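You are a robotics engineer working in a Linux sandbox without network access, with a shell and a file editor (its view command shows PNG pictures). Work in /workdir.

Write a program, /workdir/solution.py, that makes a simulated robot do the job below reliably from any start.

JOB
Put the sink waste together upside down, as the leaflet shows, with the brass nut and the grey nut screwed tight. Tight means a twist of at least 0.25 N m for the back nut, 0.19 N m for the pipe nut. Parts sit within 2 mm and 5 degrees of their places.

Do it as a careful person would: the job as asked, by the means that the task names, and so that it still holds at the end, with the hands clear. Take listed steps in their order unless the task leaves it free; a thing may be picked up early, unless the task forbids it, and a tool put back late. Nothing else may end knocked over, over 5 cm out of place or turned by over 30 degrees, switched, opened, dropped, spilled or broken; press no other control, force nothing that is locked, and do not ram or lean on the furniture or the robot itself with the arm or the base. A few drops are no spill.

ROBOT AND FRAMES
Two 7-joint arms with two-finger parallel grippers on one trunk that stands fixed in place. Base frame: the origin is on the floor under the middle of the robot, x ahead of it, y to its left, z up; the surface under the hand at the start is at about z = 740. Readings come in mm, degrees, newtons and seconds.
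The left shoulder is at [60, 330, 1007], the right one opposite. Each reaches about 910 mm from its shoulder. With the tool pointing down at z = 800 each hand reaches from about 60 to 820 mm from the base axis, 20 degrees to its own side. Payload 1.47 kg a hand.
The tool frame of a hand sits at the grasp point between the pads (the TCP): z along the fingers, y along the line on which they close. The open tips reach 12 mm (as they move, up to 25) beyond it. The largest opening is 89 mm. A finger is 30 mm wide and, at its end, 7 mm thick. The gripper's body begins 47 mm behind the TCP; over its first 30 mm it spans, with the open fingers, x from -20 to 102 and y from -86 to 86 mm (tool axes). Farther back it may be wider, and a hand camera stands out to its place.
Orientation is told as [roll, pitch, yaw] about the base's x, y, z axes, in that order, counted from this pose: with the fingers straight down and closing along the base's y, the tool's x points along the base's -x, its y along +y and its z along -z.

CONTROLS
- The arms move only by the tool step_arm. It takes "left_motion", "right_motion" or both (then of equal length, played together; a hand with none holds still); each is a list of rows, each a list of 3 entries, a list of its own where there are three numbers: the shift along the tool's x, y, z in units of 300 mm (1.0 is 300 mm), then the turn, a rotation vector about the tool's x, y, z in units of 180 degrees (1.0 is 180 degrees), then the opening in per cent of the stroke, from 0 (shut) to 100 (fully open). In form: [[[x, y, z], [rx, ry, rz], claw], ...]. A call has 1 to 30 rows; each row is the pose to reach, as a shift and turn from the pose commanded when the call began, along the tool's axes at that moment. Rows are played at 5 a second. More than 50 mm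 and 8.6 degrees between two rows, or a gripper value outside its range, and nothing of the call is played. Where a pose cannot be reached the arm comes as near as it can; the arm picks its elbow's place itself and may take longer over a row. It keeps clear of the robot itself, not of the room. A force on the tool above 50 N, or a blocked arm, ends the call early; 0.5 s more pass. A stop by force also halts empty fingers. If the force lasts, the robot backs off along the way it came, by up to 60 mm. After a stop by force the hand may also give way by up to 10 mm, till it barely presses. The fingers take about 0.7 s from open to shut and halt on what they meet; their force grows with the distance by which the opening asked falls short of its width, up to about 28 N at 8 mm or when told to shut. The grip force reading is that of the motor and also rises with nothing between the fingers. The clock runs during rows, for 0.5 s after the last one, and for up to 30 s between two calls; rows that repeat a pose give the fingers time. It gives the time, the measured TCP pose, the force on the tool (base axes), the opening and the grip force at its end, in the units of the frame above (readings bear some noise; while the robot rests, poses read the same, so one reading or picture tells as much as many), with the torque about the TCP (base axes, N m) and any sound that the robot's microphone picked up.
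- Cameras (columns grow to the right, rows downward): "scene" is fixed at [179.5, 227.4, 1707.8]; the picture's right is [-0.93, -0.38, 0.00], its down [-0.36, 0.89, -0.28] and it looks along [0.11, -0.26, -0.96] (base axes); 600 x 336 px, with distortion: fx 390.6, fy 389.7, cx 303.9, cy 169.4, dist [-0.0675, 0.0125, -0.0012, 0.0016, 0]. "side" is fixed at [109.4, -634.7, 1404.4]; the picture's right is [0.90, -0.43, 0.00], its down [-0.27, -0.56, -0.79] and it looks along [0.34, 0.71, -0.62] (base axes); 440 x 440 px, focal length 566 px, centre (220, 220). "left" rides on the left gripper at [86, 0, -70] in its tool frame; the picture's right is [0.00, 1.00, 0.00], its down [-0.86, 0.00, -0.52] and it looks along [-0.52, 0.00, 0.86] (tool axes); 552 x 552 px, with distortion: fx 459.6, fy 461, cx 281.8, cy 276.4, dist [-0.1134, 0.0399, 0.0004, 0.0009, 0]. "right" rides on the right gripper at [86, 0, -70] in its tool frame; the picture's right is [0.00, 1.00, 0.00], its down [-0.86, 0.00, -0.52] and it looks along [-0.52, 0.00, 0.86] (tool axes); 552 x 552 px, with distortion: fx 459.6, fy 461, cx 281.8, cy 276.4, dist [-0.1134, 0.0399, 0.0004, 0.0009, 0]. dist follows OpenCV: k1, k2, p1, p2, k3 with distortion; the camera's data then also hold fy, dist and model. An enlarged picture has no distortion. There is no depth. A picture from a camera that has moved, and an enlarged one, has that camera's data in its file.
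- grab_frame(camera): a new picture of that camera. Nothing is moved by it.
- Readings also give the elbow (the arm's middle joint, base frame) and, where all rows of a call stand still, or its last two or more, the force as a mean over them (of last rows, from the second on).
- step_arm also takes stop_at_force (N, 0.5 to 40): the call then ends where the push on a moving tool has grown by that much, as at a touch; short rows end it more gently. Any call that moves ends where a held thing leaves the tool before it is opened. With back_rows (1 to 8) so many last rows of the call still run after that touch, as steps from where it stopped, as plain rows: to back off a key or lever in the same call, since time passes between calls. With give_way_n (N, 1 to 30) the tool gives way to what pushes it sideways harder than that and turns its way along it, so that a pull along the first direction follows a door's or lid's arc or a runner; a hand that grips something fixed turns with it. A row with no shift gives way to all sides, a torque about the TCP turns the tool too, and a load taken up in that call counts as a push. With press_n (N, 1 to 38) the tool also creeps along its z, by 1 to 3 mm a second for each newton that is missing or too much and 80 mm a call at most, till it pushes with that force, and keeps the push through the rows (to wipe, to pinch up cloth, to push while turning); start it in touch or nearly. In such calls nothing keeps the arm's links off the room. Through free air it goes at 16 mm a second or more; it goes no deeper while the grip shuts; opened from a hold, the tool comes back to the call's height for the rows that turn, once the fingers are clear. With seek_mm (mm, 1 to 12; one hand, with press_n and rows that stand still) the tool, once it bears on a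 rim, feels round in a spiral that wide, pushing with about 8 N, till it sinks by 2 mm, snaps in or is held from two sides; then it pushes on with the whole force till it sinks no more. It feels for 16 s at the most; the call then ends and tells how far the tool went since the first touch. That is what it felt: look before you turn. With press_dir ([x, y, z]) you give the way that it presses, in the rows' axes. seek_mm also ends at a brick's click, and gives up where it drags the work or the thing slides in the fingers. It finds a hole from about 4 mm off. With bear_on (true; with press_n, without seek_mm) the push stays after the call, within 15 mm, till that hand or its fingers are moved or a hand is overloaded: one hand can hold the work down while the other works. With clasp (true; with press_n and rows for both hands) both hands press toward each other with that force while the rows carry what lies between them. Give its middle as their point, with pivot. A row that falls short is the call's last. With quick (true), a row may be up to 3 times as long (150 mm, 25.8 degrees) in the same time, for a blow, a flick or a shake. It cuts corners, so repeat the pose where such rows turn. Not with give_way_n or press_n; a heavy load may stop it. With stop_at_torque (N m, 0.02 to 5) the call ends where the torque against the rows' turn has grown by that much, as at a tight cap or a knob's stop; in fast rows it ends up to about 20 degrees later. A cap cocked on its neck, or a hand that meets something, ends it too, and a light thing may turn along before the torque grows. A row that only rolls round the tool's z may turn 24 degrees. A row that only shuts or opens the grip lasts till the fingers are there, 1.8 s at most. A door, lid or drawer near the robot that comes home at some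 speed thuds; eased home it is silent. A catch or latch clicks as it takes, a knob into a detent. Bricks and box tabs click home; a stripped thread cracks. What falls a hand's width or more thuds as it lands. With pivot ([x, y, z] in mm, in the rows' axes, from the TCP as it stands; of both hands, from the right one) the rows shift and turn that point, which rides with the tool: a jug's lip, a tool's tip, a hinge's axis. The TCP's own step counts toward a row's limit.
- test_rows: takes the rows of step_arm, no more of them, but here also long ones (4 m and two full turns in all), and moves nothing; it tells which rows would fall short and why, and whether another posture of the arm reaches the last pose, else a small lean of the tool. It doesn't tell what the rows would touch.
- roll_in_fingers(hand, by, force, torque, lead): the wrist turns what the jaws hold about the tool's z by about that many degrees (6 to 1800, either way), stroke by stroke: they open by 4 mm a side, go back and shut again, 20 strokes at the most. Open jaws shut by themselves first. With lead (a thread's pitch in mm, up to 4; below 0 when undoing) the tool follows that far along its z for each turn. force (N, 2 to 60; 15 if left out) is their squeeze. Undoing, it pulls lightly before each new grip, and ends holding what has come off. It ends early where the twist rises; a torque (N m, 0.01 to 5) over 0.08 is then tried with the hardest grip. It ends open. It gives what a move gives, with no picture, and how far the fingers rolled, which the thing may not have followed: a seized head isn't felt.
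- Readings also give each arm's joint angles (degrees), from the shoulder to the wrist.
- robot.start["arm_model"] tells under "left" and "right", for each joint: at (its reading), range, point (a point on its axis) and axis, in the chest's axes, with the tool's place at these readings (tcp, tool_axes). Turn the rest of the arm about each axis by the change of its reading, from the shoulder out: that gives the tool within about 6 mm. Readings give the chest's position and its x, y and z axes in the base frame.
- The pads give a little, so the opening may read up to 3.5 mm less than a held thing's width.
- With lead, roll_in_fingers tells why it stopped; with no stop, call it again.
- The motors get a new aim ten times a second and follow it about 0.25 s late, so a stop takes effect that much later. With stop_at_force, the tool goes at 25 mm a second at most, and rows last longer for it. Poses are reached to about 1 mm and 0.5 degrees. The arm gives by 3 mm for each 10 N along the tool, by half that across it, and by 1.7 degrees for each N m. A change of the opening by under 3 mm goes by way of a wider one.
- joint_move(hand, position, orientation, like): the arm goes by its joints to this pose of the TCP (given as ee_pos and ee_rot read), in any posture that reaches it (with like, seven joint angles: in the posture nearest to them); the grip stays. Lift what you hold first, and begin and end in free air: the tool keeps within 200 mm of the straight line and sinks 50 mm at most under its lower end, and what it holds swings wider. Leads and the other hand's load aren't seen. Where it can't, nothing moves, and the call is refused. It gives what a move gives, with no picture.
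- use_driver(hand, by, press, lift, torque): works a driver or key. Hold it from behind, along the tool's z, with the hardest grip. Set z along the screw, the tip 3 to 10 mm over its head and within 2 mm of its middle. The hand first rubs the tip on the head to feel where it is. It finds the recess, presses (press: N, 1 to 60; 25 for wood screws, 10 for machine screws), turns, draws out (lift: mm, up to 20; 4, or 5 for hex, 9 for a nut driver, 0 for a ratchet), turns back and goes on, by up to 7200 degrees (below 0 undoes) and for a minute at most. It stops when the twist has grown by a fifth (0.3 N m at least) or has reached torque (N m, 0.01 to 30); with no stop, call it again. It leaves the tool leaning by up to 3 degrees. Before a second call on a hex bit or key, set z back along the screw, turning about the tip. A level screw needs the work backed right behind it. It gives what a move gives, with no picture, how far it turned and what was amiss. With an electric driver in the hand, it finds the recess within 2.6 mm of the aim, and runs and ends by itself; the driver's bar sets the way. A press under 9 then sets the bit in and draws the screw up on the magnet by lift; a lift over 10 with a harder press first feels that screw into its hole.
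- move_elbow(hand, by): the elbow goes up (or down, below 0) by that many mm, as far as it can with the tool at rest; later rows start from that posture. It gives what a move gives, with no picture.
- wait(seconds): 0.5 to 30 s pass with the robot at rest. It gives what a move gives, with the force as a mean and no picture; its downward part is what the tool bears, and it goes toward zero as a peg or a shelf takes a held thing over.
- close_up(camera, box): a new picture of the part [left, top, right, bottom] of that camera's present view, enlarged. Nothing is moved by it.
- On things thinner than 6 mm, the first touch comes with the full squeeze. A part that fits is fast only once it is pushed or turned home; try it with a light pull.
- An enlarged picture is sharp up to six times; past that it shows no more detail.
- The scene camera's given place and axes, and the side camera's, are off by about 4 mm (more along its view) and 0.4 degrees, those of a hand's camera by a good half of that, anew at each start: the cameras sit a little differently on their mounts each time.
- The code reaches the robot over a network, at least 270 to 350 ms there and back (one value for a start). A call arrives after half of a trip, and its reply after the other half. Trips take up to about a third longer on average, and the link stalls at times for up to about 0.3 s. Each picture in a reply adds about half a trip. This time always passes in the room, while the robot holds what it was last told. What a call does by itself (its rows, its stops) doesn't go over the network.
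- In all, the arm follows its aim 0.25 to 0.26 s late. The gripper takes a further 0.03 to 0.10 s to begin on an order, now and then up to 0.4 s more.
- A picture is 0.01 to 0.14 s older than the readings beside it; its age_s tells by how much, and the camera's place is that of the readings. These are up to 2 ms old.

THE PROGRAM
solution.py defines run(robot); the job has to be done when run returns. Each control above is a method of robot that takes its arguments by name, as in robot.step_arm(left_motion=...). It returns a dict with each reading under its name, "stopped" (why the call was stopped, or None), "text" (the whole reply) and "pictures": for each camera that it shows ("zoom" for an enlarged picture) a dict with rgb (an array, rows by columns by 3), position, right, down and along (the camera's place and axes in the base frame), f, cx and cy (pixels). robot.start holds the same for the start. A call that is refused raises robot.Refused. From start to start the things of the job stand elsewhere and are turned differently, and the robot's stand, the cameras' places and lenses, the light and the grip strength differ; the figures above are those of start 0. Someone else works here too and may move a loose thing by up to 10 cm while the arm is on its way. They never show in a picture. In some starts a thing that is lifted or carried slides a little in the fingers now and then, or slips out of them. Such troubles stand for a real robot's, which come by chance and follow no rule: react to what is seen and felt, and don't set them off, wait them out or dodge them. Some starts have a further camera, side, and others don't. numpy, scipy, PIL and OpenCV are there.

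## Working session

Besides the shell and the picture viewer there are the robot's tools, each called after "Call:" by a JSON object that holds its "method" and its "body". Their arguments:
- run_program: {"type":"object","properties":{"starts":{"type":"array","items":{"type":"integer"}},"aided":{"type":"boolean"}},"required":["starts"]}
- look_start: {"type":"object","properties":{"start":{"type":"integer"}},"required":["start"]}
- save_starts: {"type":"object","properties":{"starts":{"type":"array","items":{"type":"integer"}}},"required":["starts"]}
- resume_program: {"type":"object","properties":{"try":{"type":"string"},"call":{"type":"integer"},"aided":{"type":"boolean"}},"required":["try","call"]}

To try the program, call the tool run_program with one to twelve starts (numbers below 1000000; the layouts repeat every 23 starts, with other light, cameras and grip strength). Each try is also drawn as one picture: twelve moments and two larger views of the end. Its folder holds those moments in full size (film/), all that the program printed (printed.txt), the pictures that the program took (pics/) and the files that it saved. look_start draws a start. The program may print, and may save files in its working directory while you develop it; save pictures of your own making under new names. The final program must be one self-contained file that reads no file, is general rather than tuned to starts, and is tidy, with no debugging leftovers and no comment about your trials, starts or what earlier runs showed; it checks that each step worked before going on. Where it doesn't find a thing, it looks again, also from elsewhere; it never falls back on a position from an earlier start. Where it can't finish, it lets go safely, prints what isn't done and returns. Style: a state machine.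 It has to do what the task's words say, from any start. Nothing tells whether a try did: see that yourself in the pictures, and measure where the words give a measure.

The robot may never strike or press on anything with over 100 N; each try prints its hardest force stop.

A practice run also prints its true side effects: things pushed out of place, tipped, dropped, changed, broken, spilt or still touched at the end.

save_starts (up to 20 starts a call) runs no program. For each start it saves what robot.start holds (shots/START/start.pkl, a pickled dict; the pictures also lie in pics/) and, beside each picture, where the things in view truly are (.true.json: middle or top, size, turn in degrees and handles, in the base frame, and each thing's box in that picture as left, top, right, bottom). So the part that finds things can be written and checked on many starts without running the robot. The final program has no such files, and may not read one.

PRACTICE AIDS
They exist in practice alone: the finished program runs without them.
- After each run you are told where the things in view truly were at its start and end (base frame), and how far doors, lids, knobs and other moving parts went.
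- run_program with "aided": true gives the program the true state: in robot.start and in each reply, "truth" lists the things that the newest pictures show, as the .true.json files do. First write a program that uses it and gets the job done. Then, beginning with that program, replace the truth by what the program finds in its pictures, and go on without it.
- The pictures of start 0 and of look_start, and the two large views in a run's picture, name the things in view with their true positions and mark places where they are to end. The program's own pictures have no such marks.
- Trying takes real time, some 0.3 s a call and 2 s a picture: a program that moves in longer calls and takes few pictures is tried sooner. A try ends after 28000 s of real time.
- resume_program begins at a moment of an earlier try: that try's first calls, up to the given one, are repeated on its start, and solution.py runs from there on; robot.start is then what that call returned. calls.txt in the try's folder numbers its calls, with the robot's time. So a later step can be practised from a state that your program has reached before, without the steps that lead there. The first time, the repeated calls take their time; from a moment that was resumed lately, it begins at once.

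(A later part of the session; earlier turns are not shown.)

Call:
{"method": "run_program", "body": {"starts": [140,141,142,143,144,145,146,147,148,149,150,151], "aided": true}}

```text
start 140: the program ran to its end; ended at 1641 s after 628 calls; force stops 0; side effects: none; picture: runs/036_start140/film.png
truly, at the start (base frame, mm): rubber washer middle [430.0, 175.0, 758.0], turned -90.0 degrees; fibre washer middle [335.0, 175.0, 758.0], turned -90.0 degrees; collar seal middle [271.0, -95.0, 752.0], turned -78.0 degrees; tail pipe middle [529.0, -9.0, 758.0], turned -109.0 degrees; trap nut middle [359.0, -148.0, 758.0], turned 119.0 degrees; cone seal middle [238.0, -210.0, 747.0], turned -89.0 degrees; back nut middle [425.0, 87.0, 755.0], turned -90.0 degrees; pipe nut middle [273.0, 31.0, 759.0], turned 21.0 degrees; sink waste middle [380.0, -10.0, 771.0], turned -90.0 degrees; parts board middle [380.0, -10.0, 748.0], turned -90.0 degrees; teal cloth middle [383.0, 334.0, 758.0]; leaflet middle [680.0, -9.0, 873.0], turned -80.0 degrees; linen tray middle [480.0, -390.0, 763.0], turned -90.0 degrees; orange towel middle [624.0, 346.0, 760.0]
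truly, at the end (base frame, mm): rubber washer middle [389.0, -11.0, 753.0], turned 171.0 degrees; fibre washer middle [389.0, -11.0, 758.0], turned 126.0 degrees; collar seal middle [388.0, -11.0, 794.0], turned -100.0 degrees; tail pipe middle [389.0, -11.0, 843.0], turned 19.0 degrees; trap nut middle [389.0, -11.0, 819.0], turned -135.0 degrees; cone seal middle [389.0, -11.0, 820.0], turned -76.0 degrees; back nut middle [388.0, -11.0, 767.0], turned 147.0 degrees; pipe nut middle [388.0, -11.0, 796.0], turned -48.0 degrees; divider middle [390.0, -550.0, 774.0], turned 0.0 degrees; divider middle [390.0, -595.0, 774.0], turned 0.0 degrees; divider middle [390.0, -640.0, 774.0], turned 0.0 degrees; slotted block middle [390.0, -595.0, 749.0], turned 0.0 degrees; teal cloth middle [383.0, 334.0, 758.0]; linen tray middle [480.0, -390.0, 763.0], turned -90.0 degrees
                                                                                                                                                                                                                                                                                                                                                                                                                                                                                                                                                                                                                                                                                                                                                                                                                                                                                                                                                                                                                                                                                                                                                                                                                                                                                                                                                                                                                                                                                                                                                                           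                                                                                                                                                                                                                                                                                                                                                                                                                                                                                                                                                                                                                                                                                                                                                                                                                                                                                                                                                                                           
END t 1641.1 stack 9 tight 2

start 141: the program ran to its end; ended at 1312 s after 502 calls; force stops 0; side effects: none; picture: runs/036_start141/film.png
truly, at the start (base frame, mm): rubber washer middle [630.0, 75.0, 758.0], turned -90.0 degrees; fibre washer middle [535.0, 75.0, 758.0], turned -90.0 degrees; collar seal middle [473.0, -38.0, 753.0], turned -99.0 degrees; tail pipe middle [491.0, -299.0, 795.0], turned -62.0 degrees; trap nut middle [670.0, -111.0, 758.0], turned 9.0 degrees; cone seal middle [695.0, -302.0, 752.0], turned -81.0 degrees; back nut middle [625.0, -13.0, 755.0], turned -90.0 degrees; pipe nut middle [467.0, -141.0, 758.0], turned 103.0 degrees; sink waste middle [580.0, -110.0, 771.0], turned -90.0 degrees; teal cloth middle [583.0, 234.0, 758.0]; parts board middle [580.0,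 -110.0, 748.0], turned -90.0 degrees
truly, at the end (base frame, mm): rubber washer middle [579.0, -110.0, 753.0], turned 109.0 degrees; fibre washer middle [579.0, -110.0, 758.0], turned 179.0 degrees; collar seal middle [579.0, -109.0, 794.0], turned -86.0 degrees; tail pipe middle [580.0, -110.0, 843.0], turned -11.0 degrees; trap nut middle [579.0, -110.0, 819.0], turned 25.0 degrees; cone seal middle [580.0, -109.0, 833.0], turned -34.0 degrees; back nut middle [580.0, -110.0, 767.0], turned -92.0 degrees; pipe nut middle [580.0, -110.0, 796.0], turned -5.0 degrees; divider middle [590.0, -650.0, 774.0], turned 0.0 degrees
                                                                                                                                                                                                                                                                                                                                                                                                                                                                                                                                                                                                                                                                                                                                                                                                                                                                                                                                                                                                                                                                                                                                                                                                                                                                                                                                                                                                                                                                                                                                                                                                                                                                                                                                                                                                                                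                                                                                                                                                                                                                                                                                                                                                                                                                                                                                                                                                                                                                                                                                                                                      
END t 1311.9 stack 8 tight 2

start 142: the program ran to its end; ended at 1213 s after 453 calls; force stops 0; side effects: none; picture: runs/036_start142/film.png
truly, at the start (base frame, mm): rubber washer middle [430.0, 175.0, 758.0], turned -90.0 degrees; fibre washer middle [335.0, 175.0, 758.0], turned -90.0 degrees; collar seal middle [283.0, -49.0, 755.0], turned 109.0 degrees; tail pipe middle [464.0, -54.0, 795.0], turned 36.0 degrees; trap nut middle [468.0, -202.0, 758.0], turned -66.0 degrees; cone seal middle [351.0, -162.0, 755.0], turned -26.0 degrees; back nut middle [425.0, 87.0, 755.0], turned -90.0 degrees; pipe nut middle [262.0, -176.0, 758.0], turned 13.0 degrees; sink waste middle [380.0, -10.0, 771.0], turned -90.0 degrees; parts board middle [380.0, -10.0, 748.0], turned -90.0 degrees; teal cloth middle [383.0, 334.0, 758.0]; leaflet middle [660.0, -45.0, 873.0], turned -95.0 degrees; orange towel middle [624.0, 346.0, 760.0]; linen tray middle [480.0, -390.0, 763.0], turned -90.0 degrees
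truly, at the end (base frame, mm): rubber washer middle [376.0, -8.0, 753.0], turned 73.0 degrees; fibre washer middle [376.0, -6.0, 758.0], turned -96.0 degrees; collar seal middle [375.0, -7.0, 794.0], turned -44.0 degrees; tail pipe middle [376.0, -7.0, 843.0], turned 35.0 degrees; trap nut middle [376.0, -8.0, 819.0], turned -84.0 degrees; cone seal middle [376.0, -7.0, 820.0], turned -25.0 degrees; back nut middle [376.0, -7.0, 767.0], turned 1.0 degrees; pipe nut middle [376.0, -7.0, 796.0], turned 52.0 degrees; divider middle [390.0, -550.0, 774.0], turned 0.0 degrees; divider middle [390.0, -595.0, 774.0], turned 0.0 degrees; divider middle [390.0, -640.0, 774.0], turned 0.0 degrees; slotted block middle [390.0, -595.0, 749.0], turned 0.0 degrees; teal cloth middle [383.0, 334.0, 758.0]; linen tray middle [480.0, -390.0, 763.0], turned -90.0 degrees
                                                                                                                                                                                                                                                                                                                                                                                                                                                                                                                                                                                                                                                                                                                                                                                                                                                                                                                                                                                                                                                                                                                                                                                                                                                                                                                                                                                                                                                                                                                                                                                         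                                                                                                                                                                                                                                                                                                                                                                                                                                                                                                                                                                                                                                                                                                                                                                                                                                                                                                                                                                             
END t 1212.9 stack 9 tight 2

start 143: the program ran to its end; ended at 1140 s after 425 calls; force stops 0; side effects: none; picture: runs/036_start143/film.png
truly, at the start (base frame, mm): rubber washer middle [430.0, 175.0, 758.0], turned -90.0 degrees; fibre washer middle [335.0, 175.0, 758.0], turned -90.0 degrees; collar seal middle [296.0, 6.0, 755.0], turned -117.0 degrees; tail pipe middle [229.0, -109.0, 787.0], turned -88.0 degrees; trap nut middle [416.0, -185.0, 758.0], turned 88.0 degrees; cone seal middle [269.0, -198.0, 752.0], turned 151.0 degrees; back nut middle [380.0, 85.0, 755.0], turned 16.0 degrees; pipe nut middle [484.0, -97.0, 760.0], turned 145.0 degrees; teal cloth middle [383.0, 334.0, 758.0]; orange towel middle [624.0, 346.0, 760.0]; sink waste middle [380.0, -10.0, 771.0], turned -90.0 degrees;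 leaflet middle [643.0, -41.0, 873.0], turned -88.0 degrees; parts board middle [380.0, -10.0, 748.0], turned -90.0 degrees; linen tray middle [480.0, -390.0, 763.0], turned -90.0 degrees
truly, at the end (base frame, mm): rubber washer middle [369.0, 3.0, 753.0], turned 69.0 degrees; fibre washer middle [370.0, 3.0, 758.0], turned 177.0 degrees; collar seal middle [370.0, 3.0, 794.0], turned -160.0 degrees; tail pipe middle [370.0, 3.0, 843.0], turned -121.0 degrees; trap nut middle [370.0, 2.0, 819.0], turned 57.0 degrees; cone seal middle [370.0, 3.0, 820.0], turned -178.0 degrees; back nut middle [370.0, 3.0, 767.0], turned -22.0 degrees; pipe nut middle [370.0, 3.0, 796.0], turned 150.0 degrees; divider middle [390.0, -550.0, 774.0], turned 0.0 degrees; divider middle [390.0, -595.0, 774.0], turned 0.0 degrees; divider middle [390.0, -640.0, 774.0], turned 0.0 degrees; slotted block middle [390.0, -595.0, 749.0], turned 0.0 degrees; teal cloth middle [383.0, 334.0, 758.0]; linen tray middle [480.0, -390.0, 763.0], turned -90.0 degrees
                                                                                                                                                                                                                                                                                                                                                                                                                                                                                                                                                                                                                                                                                                                                                                                                                                                                                                                                                                                                                                                                                                                                                                                                                                                                                                                                                                                               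                                                                                                                                                                                                                                                                                                                                                                                                                                                                                                                                                                                                                                                                                                                                                                                                                                                                                                                                                                                                                                                                                                                                                                       
END t 1139.9 stack 9 tight 2

start 144: the program ran to its end; ended at 1136 s after 449 calls; force stops 0; side effects: none; picture: runs/036_start144/film.png
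truly, at the start (base frame, mm): rubber washer middle [430.0, 225.0, 758.0], turned -90.0 degrees; fibre washer middle [335.0, 225.0, 758.0], turned -90.0 degrees; collar seal middle [433.0, 140.0, 755.0], turned -100.0 degrees; tail pipe middle [524.0, -30.0, 758.0], turned 98.0 degrees; trap nut middle [393.0, -157.0, 758.0], turned -175.0 degrees; cone seal middle [310.0, -177.0, 755.0], turned -38.0 degrees; back nut middle [262.0, 55.0, 753.0], turned -46.0 degrees; pipe nut middle [305.0, -73.0, 761.0], turned -112.0 degrees; sink waste middle [380.0, 40.0, 771.0], turned -90.0 degrees; linen tray middle [480.0, -340.0, 763.0], turned -90.0 degrees; teal cloth middle [383.0, 384.0, 758.0]; parts board middle [380.0, 40.0, 748.0], turned -90.0 degrees; leaflet middle [665.0, 40.0, 873.0], turned -82.0 degrees; orange towel middle [624.0, 396.0, 760.0]; divider middle [390.0, -500.0, 774.0], turned 0.0 degrees
truly, at the end (base frame, mm): rubber washer middle [380.0, 40.0, 753.0], turned -177.0 degrees; fibre washer middle [380.0, 40.0, 758.0], turned 176.0 degrees; collar seal middle [381.0, 40.0, 794.0], turned -148.0 degrees; tail pipe middle [381.0, 40.0, 843.0], turned 179.0 degrees; trap nut middle [381.0, 39.0, 819.0], turned -154.0 degrees; cone seal middle [381.0, 40.0, 820.0], turned 173.0 degrees; back nut middle [380.0, 40.0, 767.0], turned -161.0 degrees; pipe nut middle [380.0, 40.0, 796.0], turned -153.0 degrees; divider middle [390.0, -500.0, 774.0], turned 0.0 degrees; divider middle [390.0, -545.0, 774.0], turned 0.0 degrees; divider middle [390.0, -590.0, 774.0], turned 0.0 degrees; slotted block middle [390.0, -545.0, 749.0], turned 0.0 degrees; teal cloth middle [383.0, 384.0, 758.0]; linen tray middle [480.0, -340.0, 763.0], turned -90.0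 degrees
                                                                                                                                                                                                                                                                                                                                                                                                                                                                                                                                                                                                                                                                                                                                                                                                                                                                                                                                                                                                                                                                                                                                                                                                                                                                                                                                                                                                                                                                                                                                                                                                                                                                                                                                                                                                                                                                                                                                                                                                                                                                                                                                                                                                                                                                                                                                                                                                                                                                                       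                                                                               
END t 1135.9 stack 9 tight 2

start 145: the program ran to its end; ended at 1234 s after 462 calls; force stops 1, the hardest at 50 N; side effects: none; picture: runs/036_start145/film.png
truly, at the start (base frame, mm): rubber washer middle [480.0, 225.0, 758.0], turned -90.0 degrees; fibre washer middle [385.0, 225.0, 758.0], turned -90.0 degrees; collar seal middle [344.0, 125.0, 755.0], turned 178.0 degrees; tail pipe middle [268.0, -50.0, 758.0], turned 95.0 degrees; trap nut middle [522.0, -163.0, 758.0], turned 131.0 degrees; cone seal middle [433.0, -79.0, 755.0], turned -74.0 degrees; back nut middle [535.0, 93.0, 755.0], turned 177.0 degrees; pipe nut middle [308.0, -122.0, 757.0], turned -177.0 degrees; leaflet middle [696.0, 17.0, 873.0], turned -93.0 degrees; sink waste middle [430.0, 40.0, 771.0], turned -90.0 degrees; parts board middle [430.0, 40.0, 748.0], turned -90.0 degrees; teal cloth middle [433.0, 384.0, 758.0]; linen tray middle [530.0, -340.0, 763.0], turned -90.0 degrees; orange towel middle [674.0, 396.0, 760.0]
truly, at the end (base frame, mm): rubber washer middle [427.0, 44.0, 753.0], turned -163.0 degrees; fibre washer middle [427.0, 43.0, 758.0], turned -150.0 degrees; collar seal middle [428.0, 44.0, 794.0], turned 132.0 degrees; tail pipe middle [428.0, 44.0, 843.0], turned 91.0 degrees; trap nut middle [428.0, 43.0, 819.0], turned -27.0 degrees; cone seal middle [427.0, 44.0, 820.0], turned -45.0 degrees; back nut middle [428.0, 44.0, 767.0], turned 145.0 degrees; pipe nut middle [428.0, 44.0, 796.0], turned 156.0 degrees; divider middle [440.0, -500.0, 774.0], turned 0.0 degrees; divider middle [440.0, -545.0, 774.0], turned 0.0 degrees; divider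 middle [440.0, -590.0, 774.0], turned 0.0 degrees; slotted block middle [440.0, -545.0, 749.0], turned 0.0 degrees; teal cloth middle [433.0, 384.0, 758.0]; linen tray middle [530.0, -340.0, 763.0], turned -90.0 degrees
                                                                                                                                                                                                                                                                                                                                                                                                                                                                                                                                                                                                                                                                                                                                                                                                                                                                                                                                                                                                                                                                                                                                                                                                                                                                                                                                                                                                                                                                                                                                                                                                                                                                                                                                                                                                                                                                                                                                                                                                                                                                                                                                                                                                                                                                   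                                                                                                                                                                                                                                                                                                   
END t 1234.1 stack 9 tight 2

start 146: the program ran to its end; ended at 1152 s after 425 calls; force stops 0; side effects: none; picture: runs/036_start146/film.png
truly, at the start (base frame, mm): rubber washer middle [580.0, 125.0, 758.0], turned -90.0 degrees; fibre washer middle [485.0, 125.0, 758.0], turned -90.0 degrees; collar seal middle [410.0, -95.0, 748.0], turned 102.0 degrees; tail pipe middle [392.0, -256.0, 787.0], turned 144.0 degrees; trap nut middle [615.0, -163.0, 758.0], turned 151.0 degrees; cone seal middle [405.0, -182.0, 747.0], turned 146.0 degrees; back nut middle [624.0, -47.0, 755.0], turned 72.0 degrees; pipe nut middle [396.0, 21.0, 753.0], turned -51.0 degrees; sink waste middle [530.0, -60.0, 771.0], turned -90.0 degrees; teal cloth middle [533.0, 284.0, 758.0]; parts board middle [530.0, -60.0, 748.0], turned -90.0 degrees
truly, at the end (base frame, mm): rubber washer middle [525.0, -56.0, 753.0], turned 120.0 degrees; fibre washer middle [526.0, -57.0, 758.0], turned 178.0 degrees; collar seal middle [526.0, -58.0, 794.0], turned -4.0 degrees; tail pipe middle [526.0, -58.0, 843.0], turned 41.0 degrees; trap nut middle [526.0, -58.0, 819.0], turned -178.0 degrees; cone seal middle [526.0, -57.0, 820.0], turned -123.0 degrees; back nut middle [526.0, -57.0, 767.0], turned -97.0 degrees; pipe nut middle [526.0, -57.0, 796.0], turned -137.0 degrees; divider middle [540.0, -600.0, 774.0], turned 0.0 degrees; divider middle [540.0, -645.0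, 774.0], turned 0.0 degrees; divider middle [540.0, -690.0, 774.0], turned 0.0 degrees; slotted block middle [540.0, -645.0, 749.0], turned 0.0 degrees
                                                                                                                                                                                                                                                                                                                                                                                                                                                                                                                                                                                                                                                                                                                                                                                                                                                                                                                                                                                                                                                                                                                                                                                                                                                                                                                                                                                                                                                                                                                                                                                                                                                                                                                                                                                                                                                                                                                                                                                                                                                                                                                                                                                                                                                                                                                                       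                                                                                                                                                                                                                               
END t 1151.6 stack 9 tight 2

start 147: the program ran to its end; ended at 1205 s after 459 calls; force stops 0; side effects: none; picture: runs/036_start147/film.png
truly, at the start (base frame, mm): rubber washer middle [430.0, 175.0, 758.0], turned -90.0 degrees; fibre washer middle [335.0, 175.0, 758.0], turned -90.0 degrees; collar seal middle [302.0, 83.0, 755.0], turned 29.0 degrees; tail pipe middle [364.0, -143.0, 795.0], turned 138.0 degrees; trap nut middle [454.0, -222.0, 758.0], turned 103.0 degrees; cone seal middle [364.0, -210.0, 755.0], turned 5.0 degrees; back nut middle [293.0, -47.0, 755.0], turned 93.0 degrees; pipe nut middle [275.0, -171.0, 760.0], turned -117.0 degrees; sink waste middle [380.0, -10.0, 771.0], turned -90.0 degrees; parts board middle [380.0, -10.0, 748.0], turned -90.0 degrees; teal cloth middle [383.0, 334.0, 758.0]; leaflet middle [675.0, -12.0, 873.0], turned -103.0 degrees; linen tray middle [480.0, -390.0, 763.0], turned -90.0 degrees; orange towel middle [624.0, 346.0, 760.0]
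truly, at the end (base frame, mm): rubber washer middle [383.0, -10.0, 753.0], turned 173.0 degrees; fibre washer middle [383.0, -11.0, 758.0], turned -84.0 degrees; collar seal middle [384.0, -11.0, 794.0], turned 26.0 degrees; tail pipe middle [384.0, -11.0, 843.0], turned 116.0 degrees; trap nut middle [384.0, -11.0, 819.0], turned 104.0 degrees; cone seal middle [385.0, -11.0, 820.0], turned 27.0 degrees; back nut middle [384.0, -11.0, 767.0], turned 29.0 degrees; pipe nut middle [384.0, -11.0, 796.0], turned -126.0 degrees; divider middle [390.0, -550.0, 774.0], turned 0.0 degrees; divider middle [390.0, -595.0, 774.0], turned 0.0 degrees; divider middle [390.0, -640.0, 774.0], turned 0.0 degrees; slotted block middle [390.0, -595.0, 749.0], turned 0.0 degrees; teal cloth middle [383.0, 334.0, 758.0]; linen tray middle [480.0, -390.0, 763.0], turned -90.0 degrees
                                                                                                                                                                                                                                                                                                                                                                                                                                                                                                                                                                                                                                                                                                                                                                                                                                                                                                                                                                                                                                                                                                                                                                                                                                                                                                                                                                                                                                                                                                                                                                              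                                                                                                                                                                                                                                                                                                                                                                                                                                                                                                                                                                                                                                                                                                                                                                                                                                                                                                                                                                                        
END t 1205.1 stack 9 tight 2

start 148: the program ran to its end; ended at 1079 s after 407 calls; force stops 0; side effects: none; picture: runs/036_start148/film.png
truly, at the start (base frame, mm): rubber washer middle [480.0, 175.0, 758.0], turned -90.0 degrees; fibre washer middle [385.0, 175.0, 758.0], turned -90.0 degrees; collar seal middle [535.0, 54.0, 754.0], turned 39.0 degrees; tail pipe middle [276.0, -164.0, 758.0], turned -87.0 degrees; trap nut middle [425.0, -203.0, 758.0], turned 81.0 degrees; cone seal middle [322.0, 13.0, 753.0], turned -40.0 degrees; back nut middle [509.0, -115.0, 755.0], turned 69.0 degrees; pipe nut middle [508.0, -233.0, 761.0], turned -174.0 degrees; sink waste middle [430.0, -10.0, 771.0], turned -90.0 degrees; parts board middle [430.0, -10.0, 748.0], turned -90.0 degrees; teal cloth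 middle [433.0, 334.0, 758.0]; leaflet middle [698.0, -31.0, 873.0], turned -92.0 degrees
truly, at the end (base frame, mm): rubber washer middle [429.0, -6.0, 753.0], turned 135.0 degrees; fibre washer middle [430.0, -5.0, 758.0], turned 134.0 degrees; collar seal middle [430.0, -6.0, 794.0], turned -119.0 degrees; tail pipe middle [430.0, -6.0, 843.0], turned -140.0 degrees; trap nut middle [430.0, -6.0, 819.0], turned 91.0 degrees; cone seal middle [430.0, -6.0, 820.0], turned -27.0 degrees; back nut middle [430.0, -6.0, 767.0], turned 14.0 degrees; pipe nut middle [430.0, -6.0, 796.0], turned 114.0 degrees; divider middle [440.0, -550.0, 774.0], turned 0.0 degrees; divider middle [440.0, -595.0, 774.0], turned 0.0 degrees; divider middle [440.0, -640.0, 774.0], turned 0.0 degrees; slotted block middle [440.0, -595.0, 749.0], turned 0.0 degrees; teal cloth middle [433.0, 334.0, 758.0]; linen tray middle [530.0, -390.0, 763.0], turned -90.0 degrees
                                                                                                                                                                                                                                                                                                                                                                                                                                                                                                                                                                                                                                                                                                                                                                                                                                                                                                                                                                                                                                                                                                                                                                                                                                                                                                                                                                                                                                                                                          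                                                                                                                                                                                                                                                                                                                                                                                                                                                                                                                                                                                                                                                                                                                                                                                                                                                                                                                                                                                                                                                                            
END t 1079.3 stack 9 tight 2

start 149: the program ran to its end; ended at 1920 s after 616 calls; force stops 1, the hardest at 50 N; side effects: none; picture: runs/036_start149/film.png
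truly, at the start (base frame, mm): rubber washer middle [480.0, 225.0, 758.0], turned -90.0 degrees; fibre washer middle [385.0, 225.0, 758.0], turned -90.0 degrees; collar seal middle [306.0, 12.0, 747.0], turned -159.0 degrees; tail pipe middle [424.0, -131.0, 795.0], turned -29.0 degrees; trap nut middle [289.0, -93.0, 750.0], turned -171.0 degrees; cone seal middle [534.0, -167.0, 754.0], turned -173.0 degrees; back nut middle [475.0, 137.0, 755.0], turned -90.0 degrees; pipe nut middle [357.0, 143.0, 761.0], turned -13.0 degrees; teal cloth middle [433.0, 384.0, 758.0]; sink waste middle [430.0, 40.0, 771.0], turned -90.0 degrees; parts board middle [430.0, 40.0, 748.0], turned -90.0 degrees; linen tray middle [530.0, -340.0, 763.0], turned -90.0 degrees; orange towel middle [674.0, 396.0, 760.0]; leaflet middle [717.0, 24.0, 873.0], turned -84.0 degrees; divider middle [440.0, -500.0, 774.0], turned 0.0 degrees
truly, at the end (base frame, mm): rubber washer middle [431.0, 40.0, 753.0], turned 148.0 degrees; fibre washer middle [432.0, 40.0, 758.0], turned 144.0 degrees; collar seal middle [431.0, 41.0, 794.0], turned -158.0 degrees; tail pipe middle [431.0, 41.0, 843.0], turned -64.0 degrees; trap nut middle [184.0, 3.0, 56.0], turned -143.0 degrees; cone seal middle [534.0, -167.0, 754.0], turned -173.0 degrees; back nut middle [431.0, 41.0, 767.0], turned -178.0 degrees; pipe nut middle [431.0, 41.0, 796.0], turned -66.0 degrees; sink waste middle [431.0, 41.0, 771.0], turned -170.0 degrees; parts board middle [430.0, 40.0, 748.0], turned -90.0 degrees; divider middle [440.0, -500.0, 774.0], turned 0.0 degrees; divider middle [440.0, -545.0, 774.0], turned 0.0 degrees; divider middle [440.0, -590.0, 774.0], turned 0.0 degrees; slotted block middle [440.0, -545.0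, 749.0], turned 0.0 degrees; leaflet middle [717.0, 24.0, 873.0], turned -84.0 degrees; teal cloth middle [433.0, 384.0, 758.0]
                                                                                                                                                                                                                                                                                                                                                                                                                                                                                                                                                                                                                                                                                                                                                                                                                                                                                                                                                                                                                                                                                                                                                                                                                                                                                                                                                                                                                                                                                                                                                                                                                                                                                                                                                                                                                                                                                                                                                                                                                                                                                                                                                                                                                                                                                                                                                               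                                                                                                                                                                                                       
END t 1906.0 stack 7 tight 2

start 150: the program ran to its end; ended at 868 s after 336 calls; force stops 0; side effects: none; picture: runs/036_start150/film.png
truly, at the start (base frame, mm): rubber washer middle [430.0, 175.0, 758.0], turned -90.0 degrees; fibre washer middle [335.0, 175.0, 758.0], turned -90.0 degrees; collar seal middle [330.0, 90.0, 755.0], turned -90.0 degrees; tail pipe middle [346.0, -192.0, 795.0], turned 81.0 degrees; trap nut middle [466.0, -28.0, 758.0], turned -58.0 degrees; cone seal middle [290.0, 20.0, 755.0], turned 100.0 degrees; back nut middle [425.0, 87.0, 755.0], turned -90.0 degrees; pipe nut middle [269.0, -214.0, 759.0], turned 145.0 degrees; teal cloth middle [383.0, 334.0, 758.0]; orange towel middle [624.0, 346.0, 760.0]; leaflet middle [664.0, -2.0, 873.0], turned -86.0 degrees; sink waste middle [380.0, -10.0, 771.0], turned -90.0 degrees; parts board middle [380.0, -10.0, 748.0], turned -90.0 degrees
truly, at the end (base frame, mm): rubber washer middle [392.0, 59.0, 753.0], turned -179.0 degrees; fibre washer middle [391.0, 59.0, 758.0], turned -113.0 degrees; collar seal middle [392.0, 114.0, 757.0], turned 170.0 degrees; tail pipe middle [349.0, -65.0, 795.0], turned 73.0 degrees; trap nut middle [466.0, -28.0, 758.0], turned -58.0 degrees; cone seal middle [290.0, 20.0, 755.0], turned 100.0 degrees; back nut middle [391.0, 59.0, 767.0], turned -144.0 degrees; pipe nut middle [269.0, -214.0, 759.0], turned 145.0 degrees; divider middle [390.0, -550.0, 774.0], turned 0.0 degrees; divider middle [390.0, -595.0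, 774.0], turned 0.0 degrees; divider middle [390.0, -640.0, 774.0], turned 0.0 degrees; slotted block middle [390.0, -595.0, 749.0], turned 0.0 degrees; teal cloth middle [383.0, 334.0, 758.0]; linen tray middle [480.0, -390.0, 763.0], turned -90.0 degrees
                                                                                                                                                                                                                                                                                                                                                                                                                                                                                                                                                                                                                                                                                                                                                                                                                                                                                                                                                                                                                                                                                                                                                                                                                                                                                                                                                                                                                                                                                                                                                                                                                                                                                                                                                                                                                                                                                                                                                                                                                                                                                                                                                                                                                              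                                                                                                                                                                                                                                                                                                                                         
END t 867.7 stack 5 tight 1

start 151: the program ran to its end; ended at 1125 s after 433 calls; force stops 0; side effects: none; picture: runs/036_start151/film.png
truly, at the start (base frame, mm): rubber washer middle [430.0, 175.0, 758.0], turned -90.0 degrees; fibre washer middle [335.0, 175.0, 758.0], turned -90.0 degrees; collar seal middle [240.0, 38.0, 747.0], turned -147.0 degrees; tail pipe middle [372.0, -111.0, 795.0], turned -144.0 degrees; trap nut middle [245.0, -207.0, 750.0], turned -90.0 degrees; cone seal middle [368.0, -180.0, 755.0], turned 28.0 degrees; back nut middle [425.0, 87.0, 755.0], turned -90.0 degrees; pipe nut middle [297.0, -67.0, 761.0], turned 10.0 degrees; teal cloth middle [383.0, 334.0, 758.0]; orange towel middle [624.0, 346.0, 760.0]; sink waste middle [380.0, -10.0, 771.0], turned -90.0 degrees; leaflet middle [652.0, -16.0, 873.0], turned -97.0 degrees; parts board middle [380.0, -10.0, 748.0], turned -90.0 degrees; linen tray middle [480.0, -390.0, 763.0], turned -90.0 degrees
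truly, at the end (base frame, mm): rubber washer middle [386.0, -5.0, 753.0], turned 108.0 degrees; fibre washer middle [386.0, -6.0, 758.0], turned -160.0 degrees; collar seal middle [387.0, -5.0, 794.0], turned 121.0 degrees; tail pipe middle [387.0, -5.0, 843.0], turned -132.0 degrees; trap nut middle [387.0, -6.0, 819.0], turned -76.0 degrees; cone seal middle [387.0, -5.0, 820.0], turned 39.0 degrees; back nut middle [386.0, -5.0, 767.0], turned -168.0 degrees; pipe nut middle [386.0, -5.0, 796.0], turned 4.0 degrees; divider middle [390.0, -550.0, 774.0], turned 0.0 degrees; divider middle [390.0, -595.0, 774.0], turned 0.0 degrees; divider middle [390.0, -640.0, 774.0], turned 0.0 degrees; slotted block middle [390.0, -595.0, 749.0], turned 0.0 degrees; teal cloth middle [383.0, 334.0, 758.0]; linen tray middle [480.0, -390.0, 763.0], turned -90.0 degrees
                                                                                                                                                                                                                                                                                                                                                                                                                                                                                                                                                                                                                                                                                                                                                                                                                                                                                                                                                                                                                                                                                                                                                                                                                                                                                                                                                                                                                                                                                                                                                                                    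                                                                                                                                                                                                                                                                                                                                                                                                                                                                                                                                                                                                                                                                                                                                                                                                                                                                                                                                                                                  
END t 1124.9 stack 9 tight 2
```

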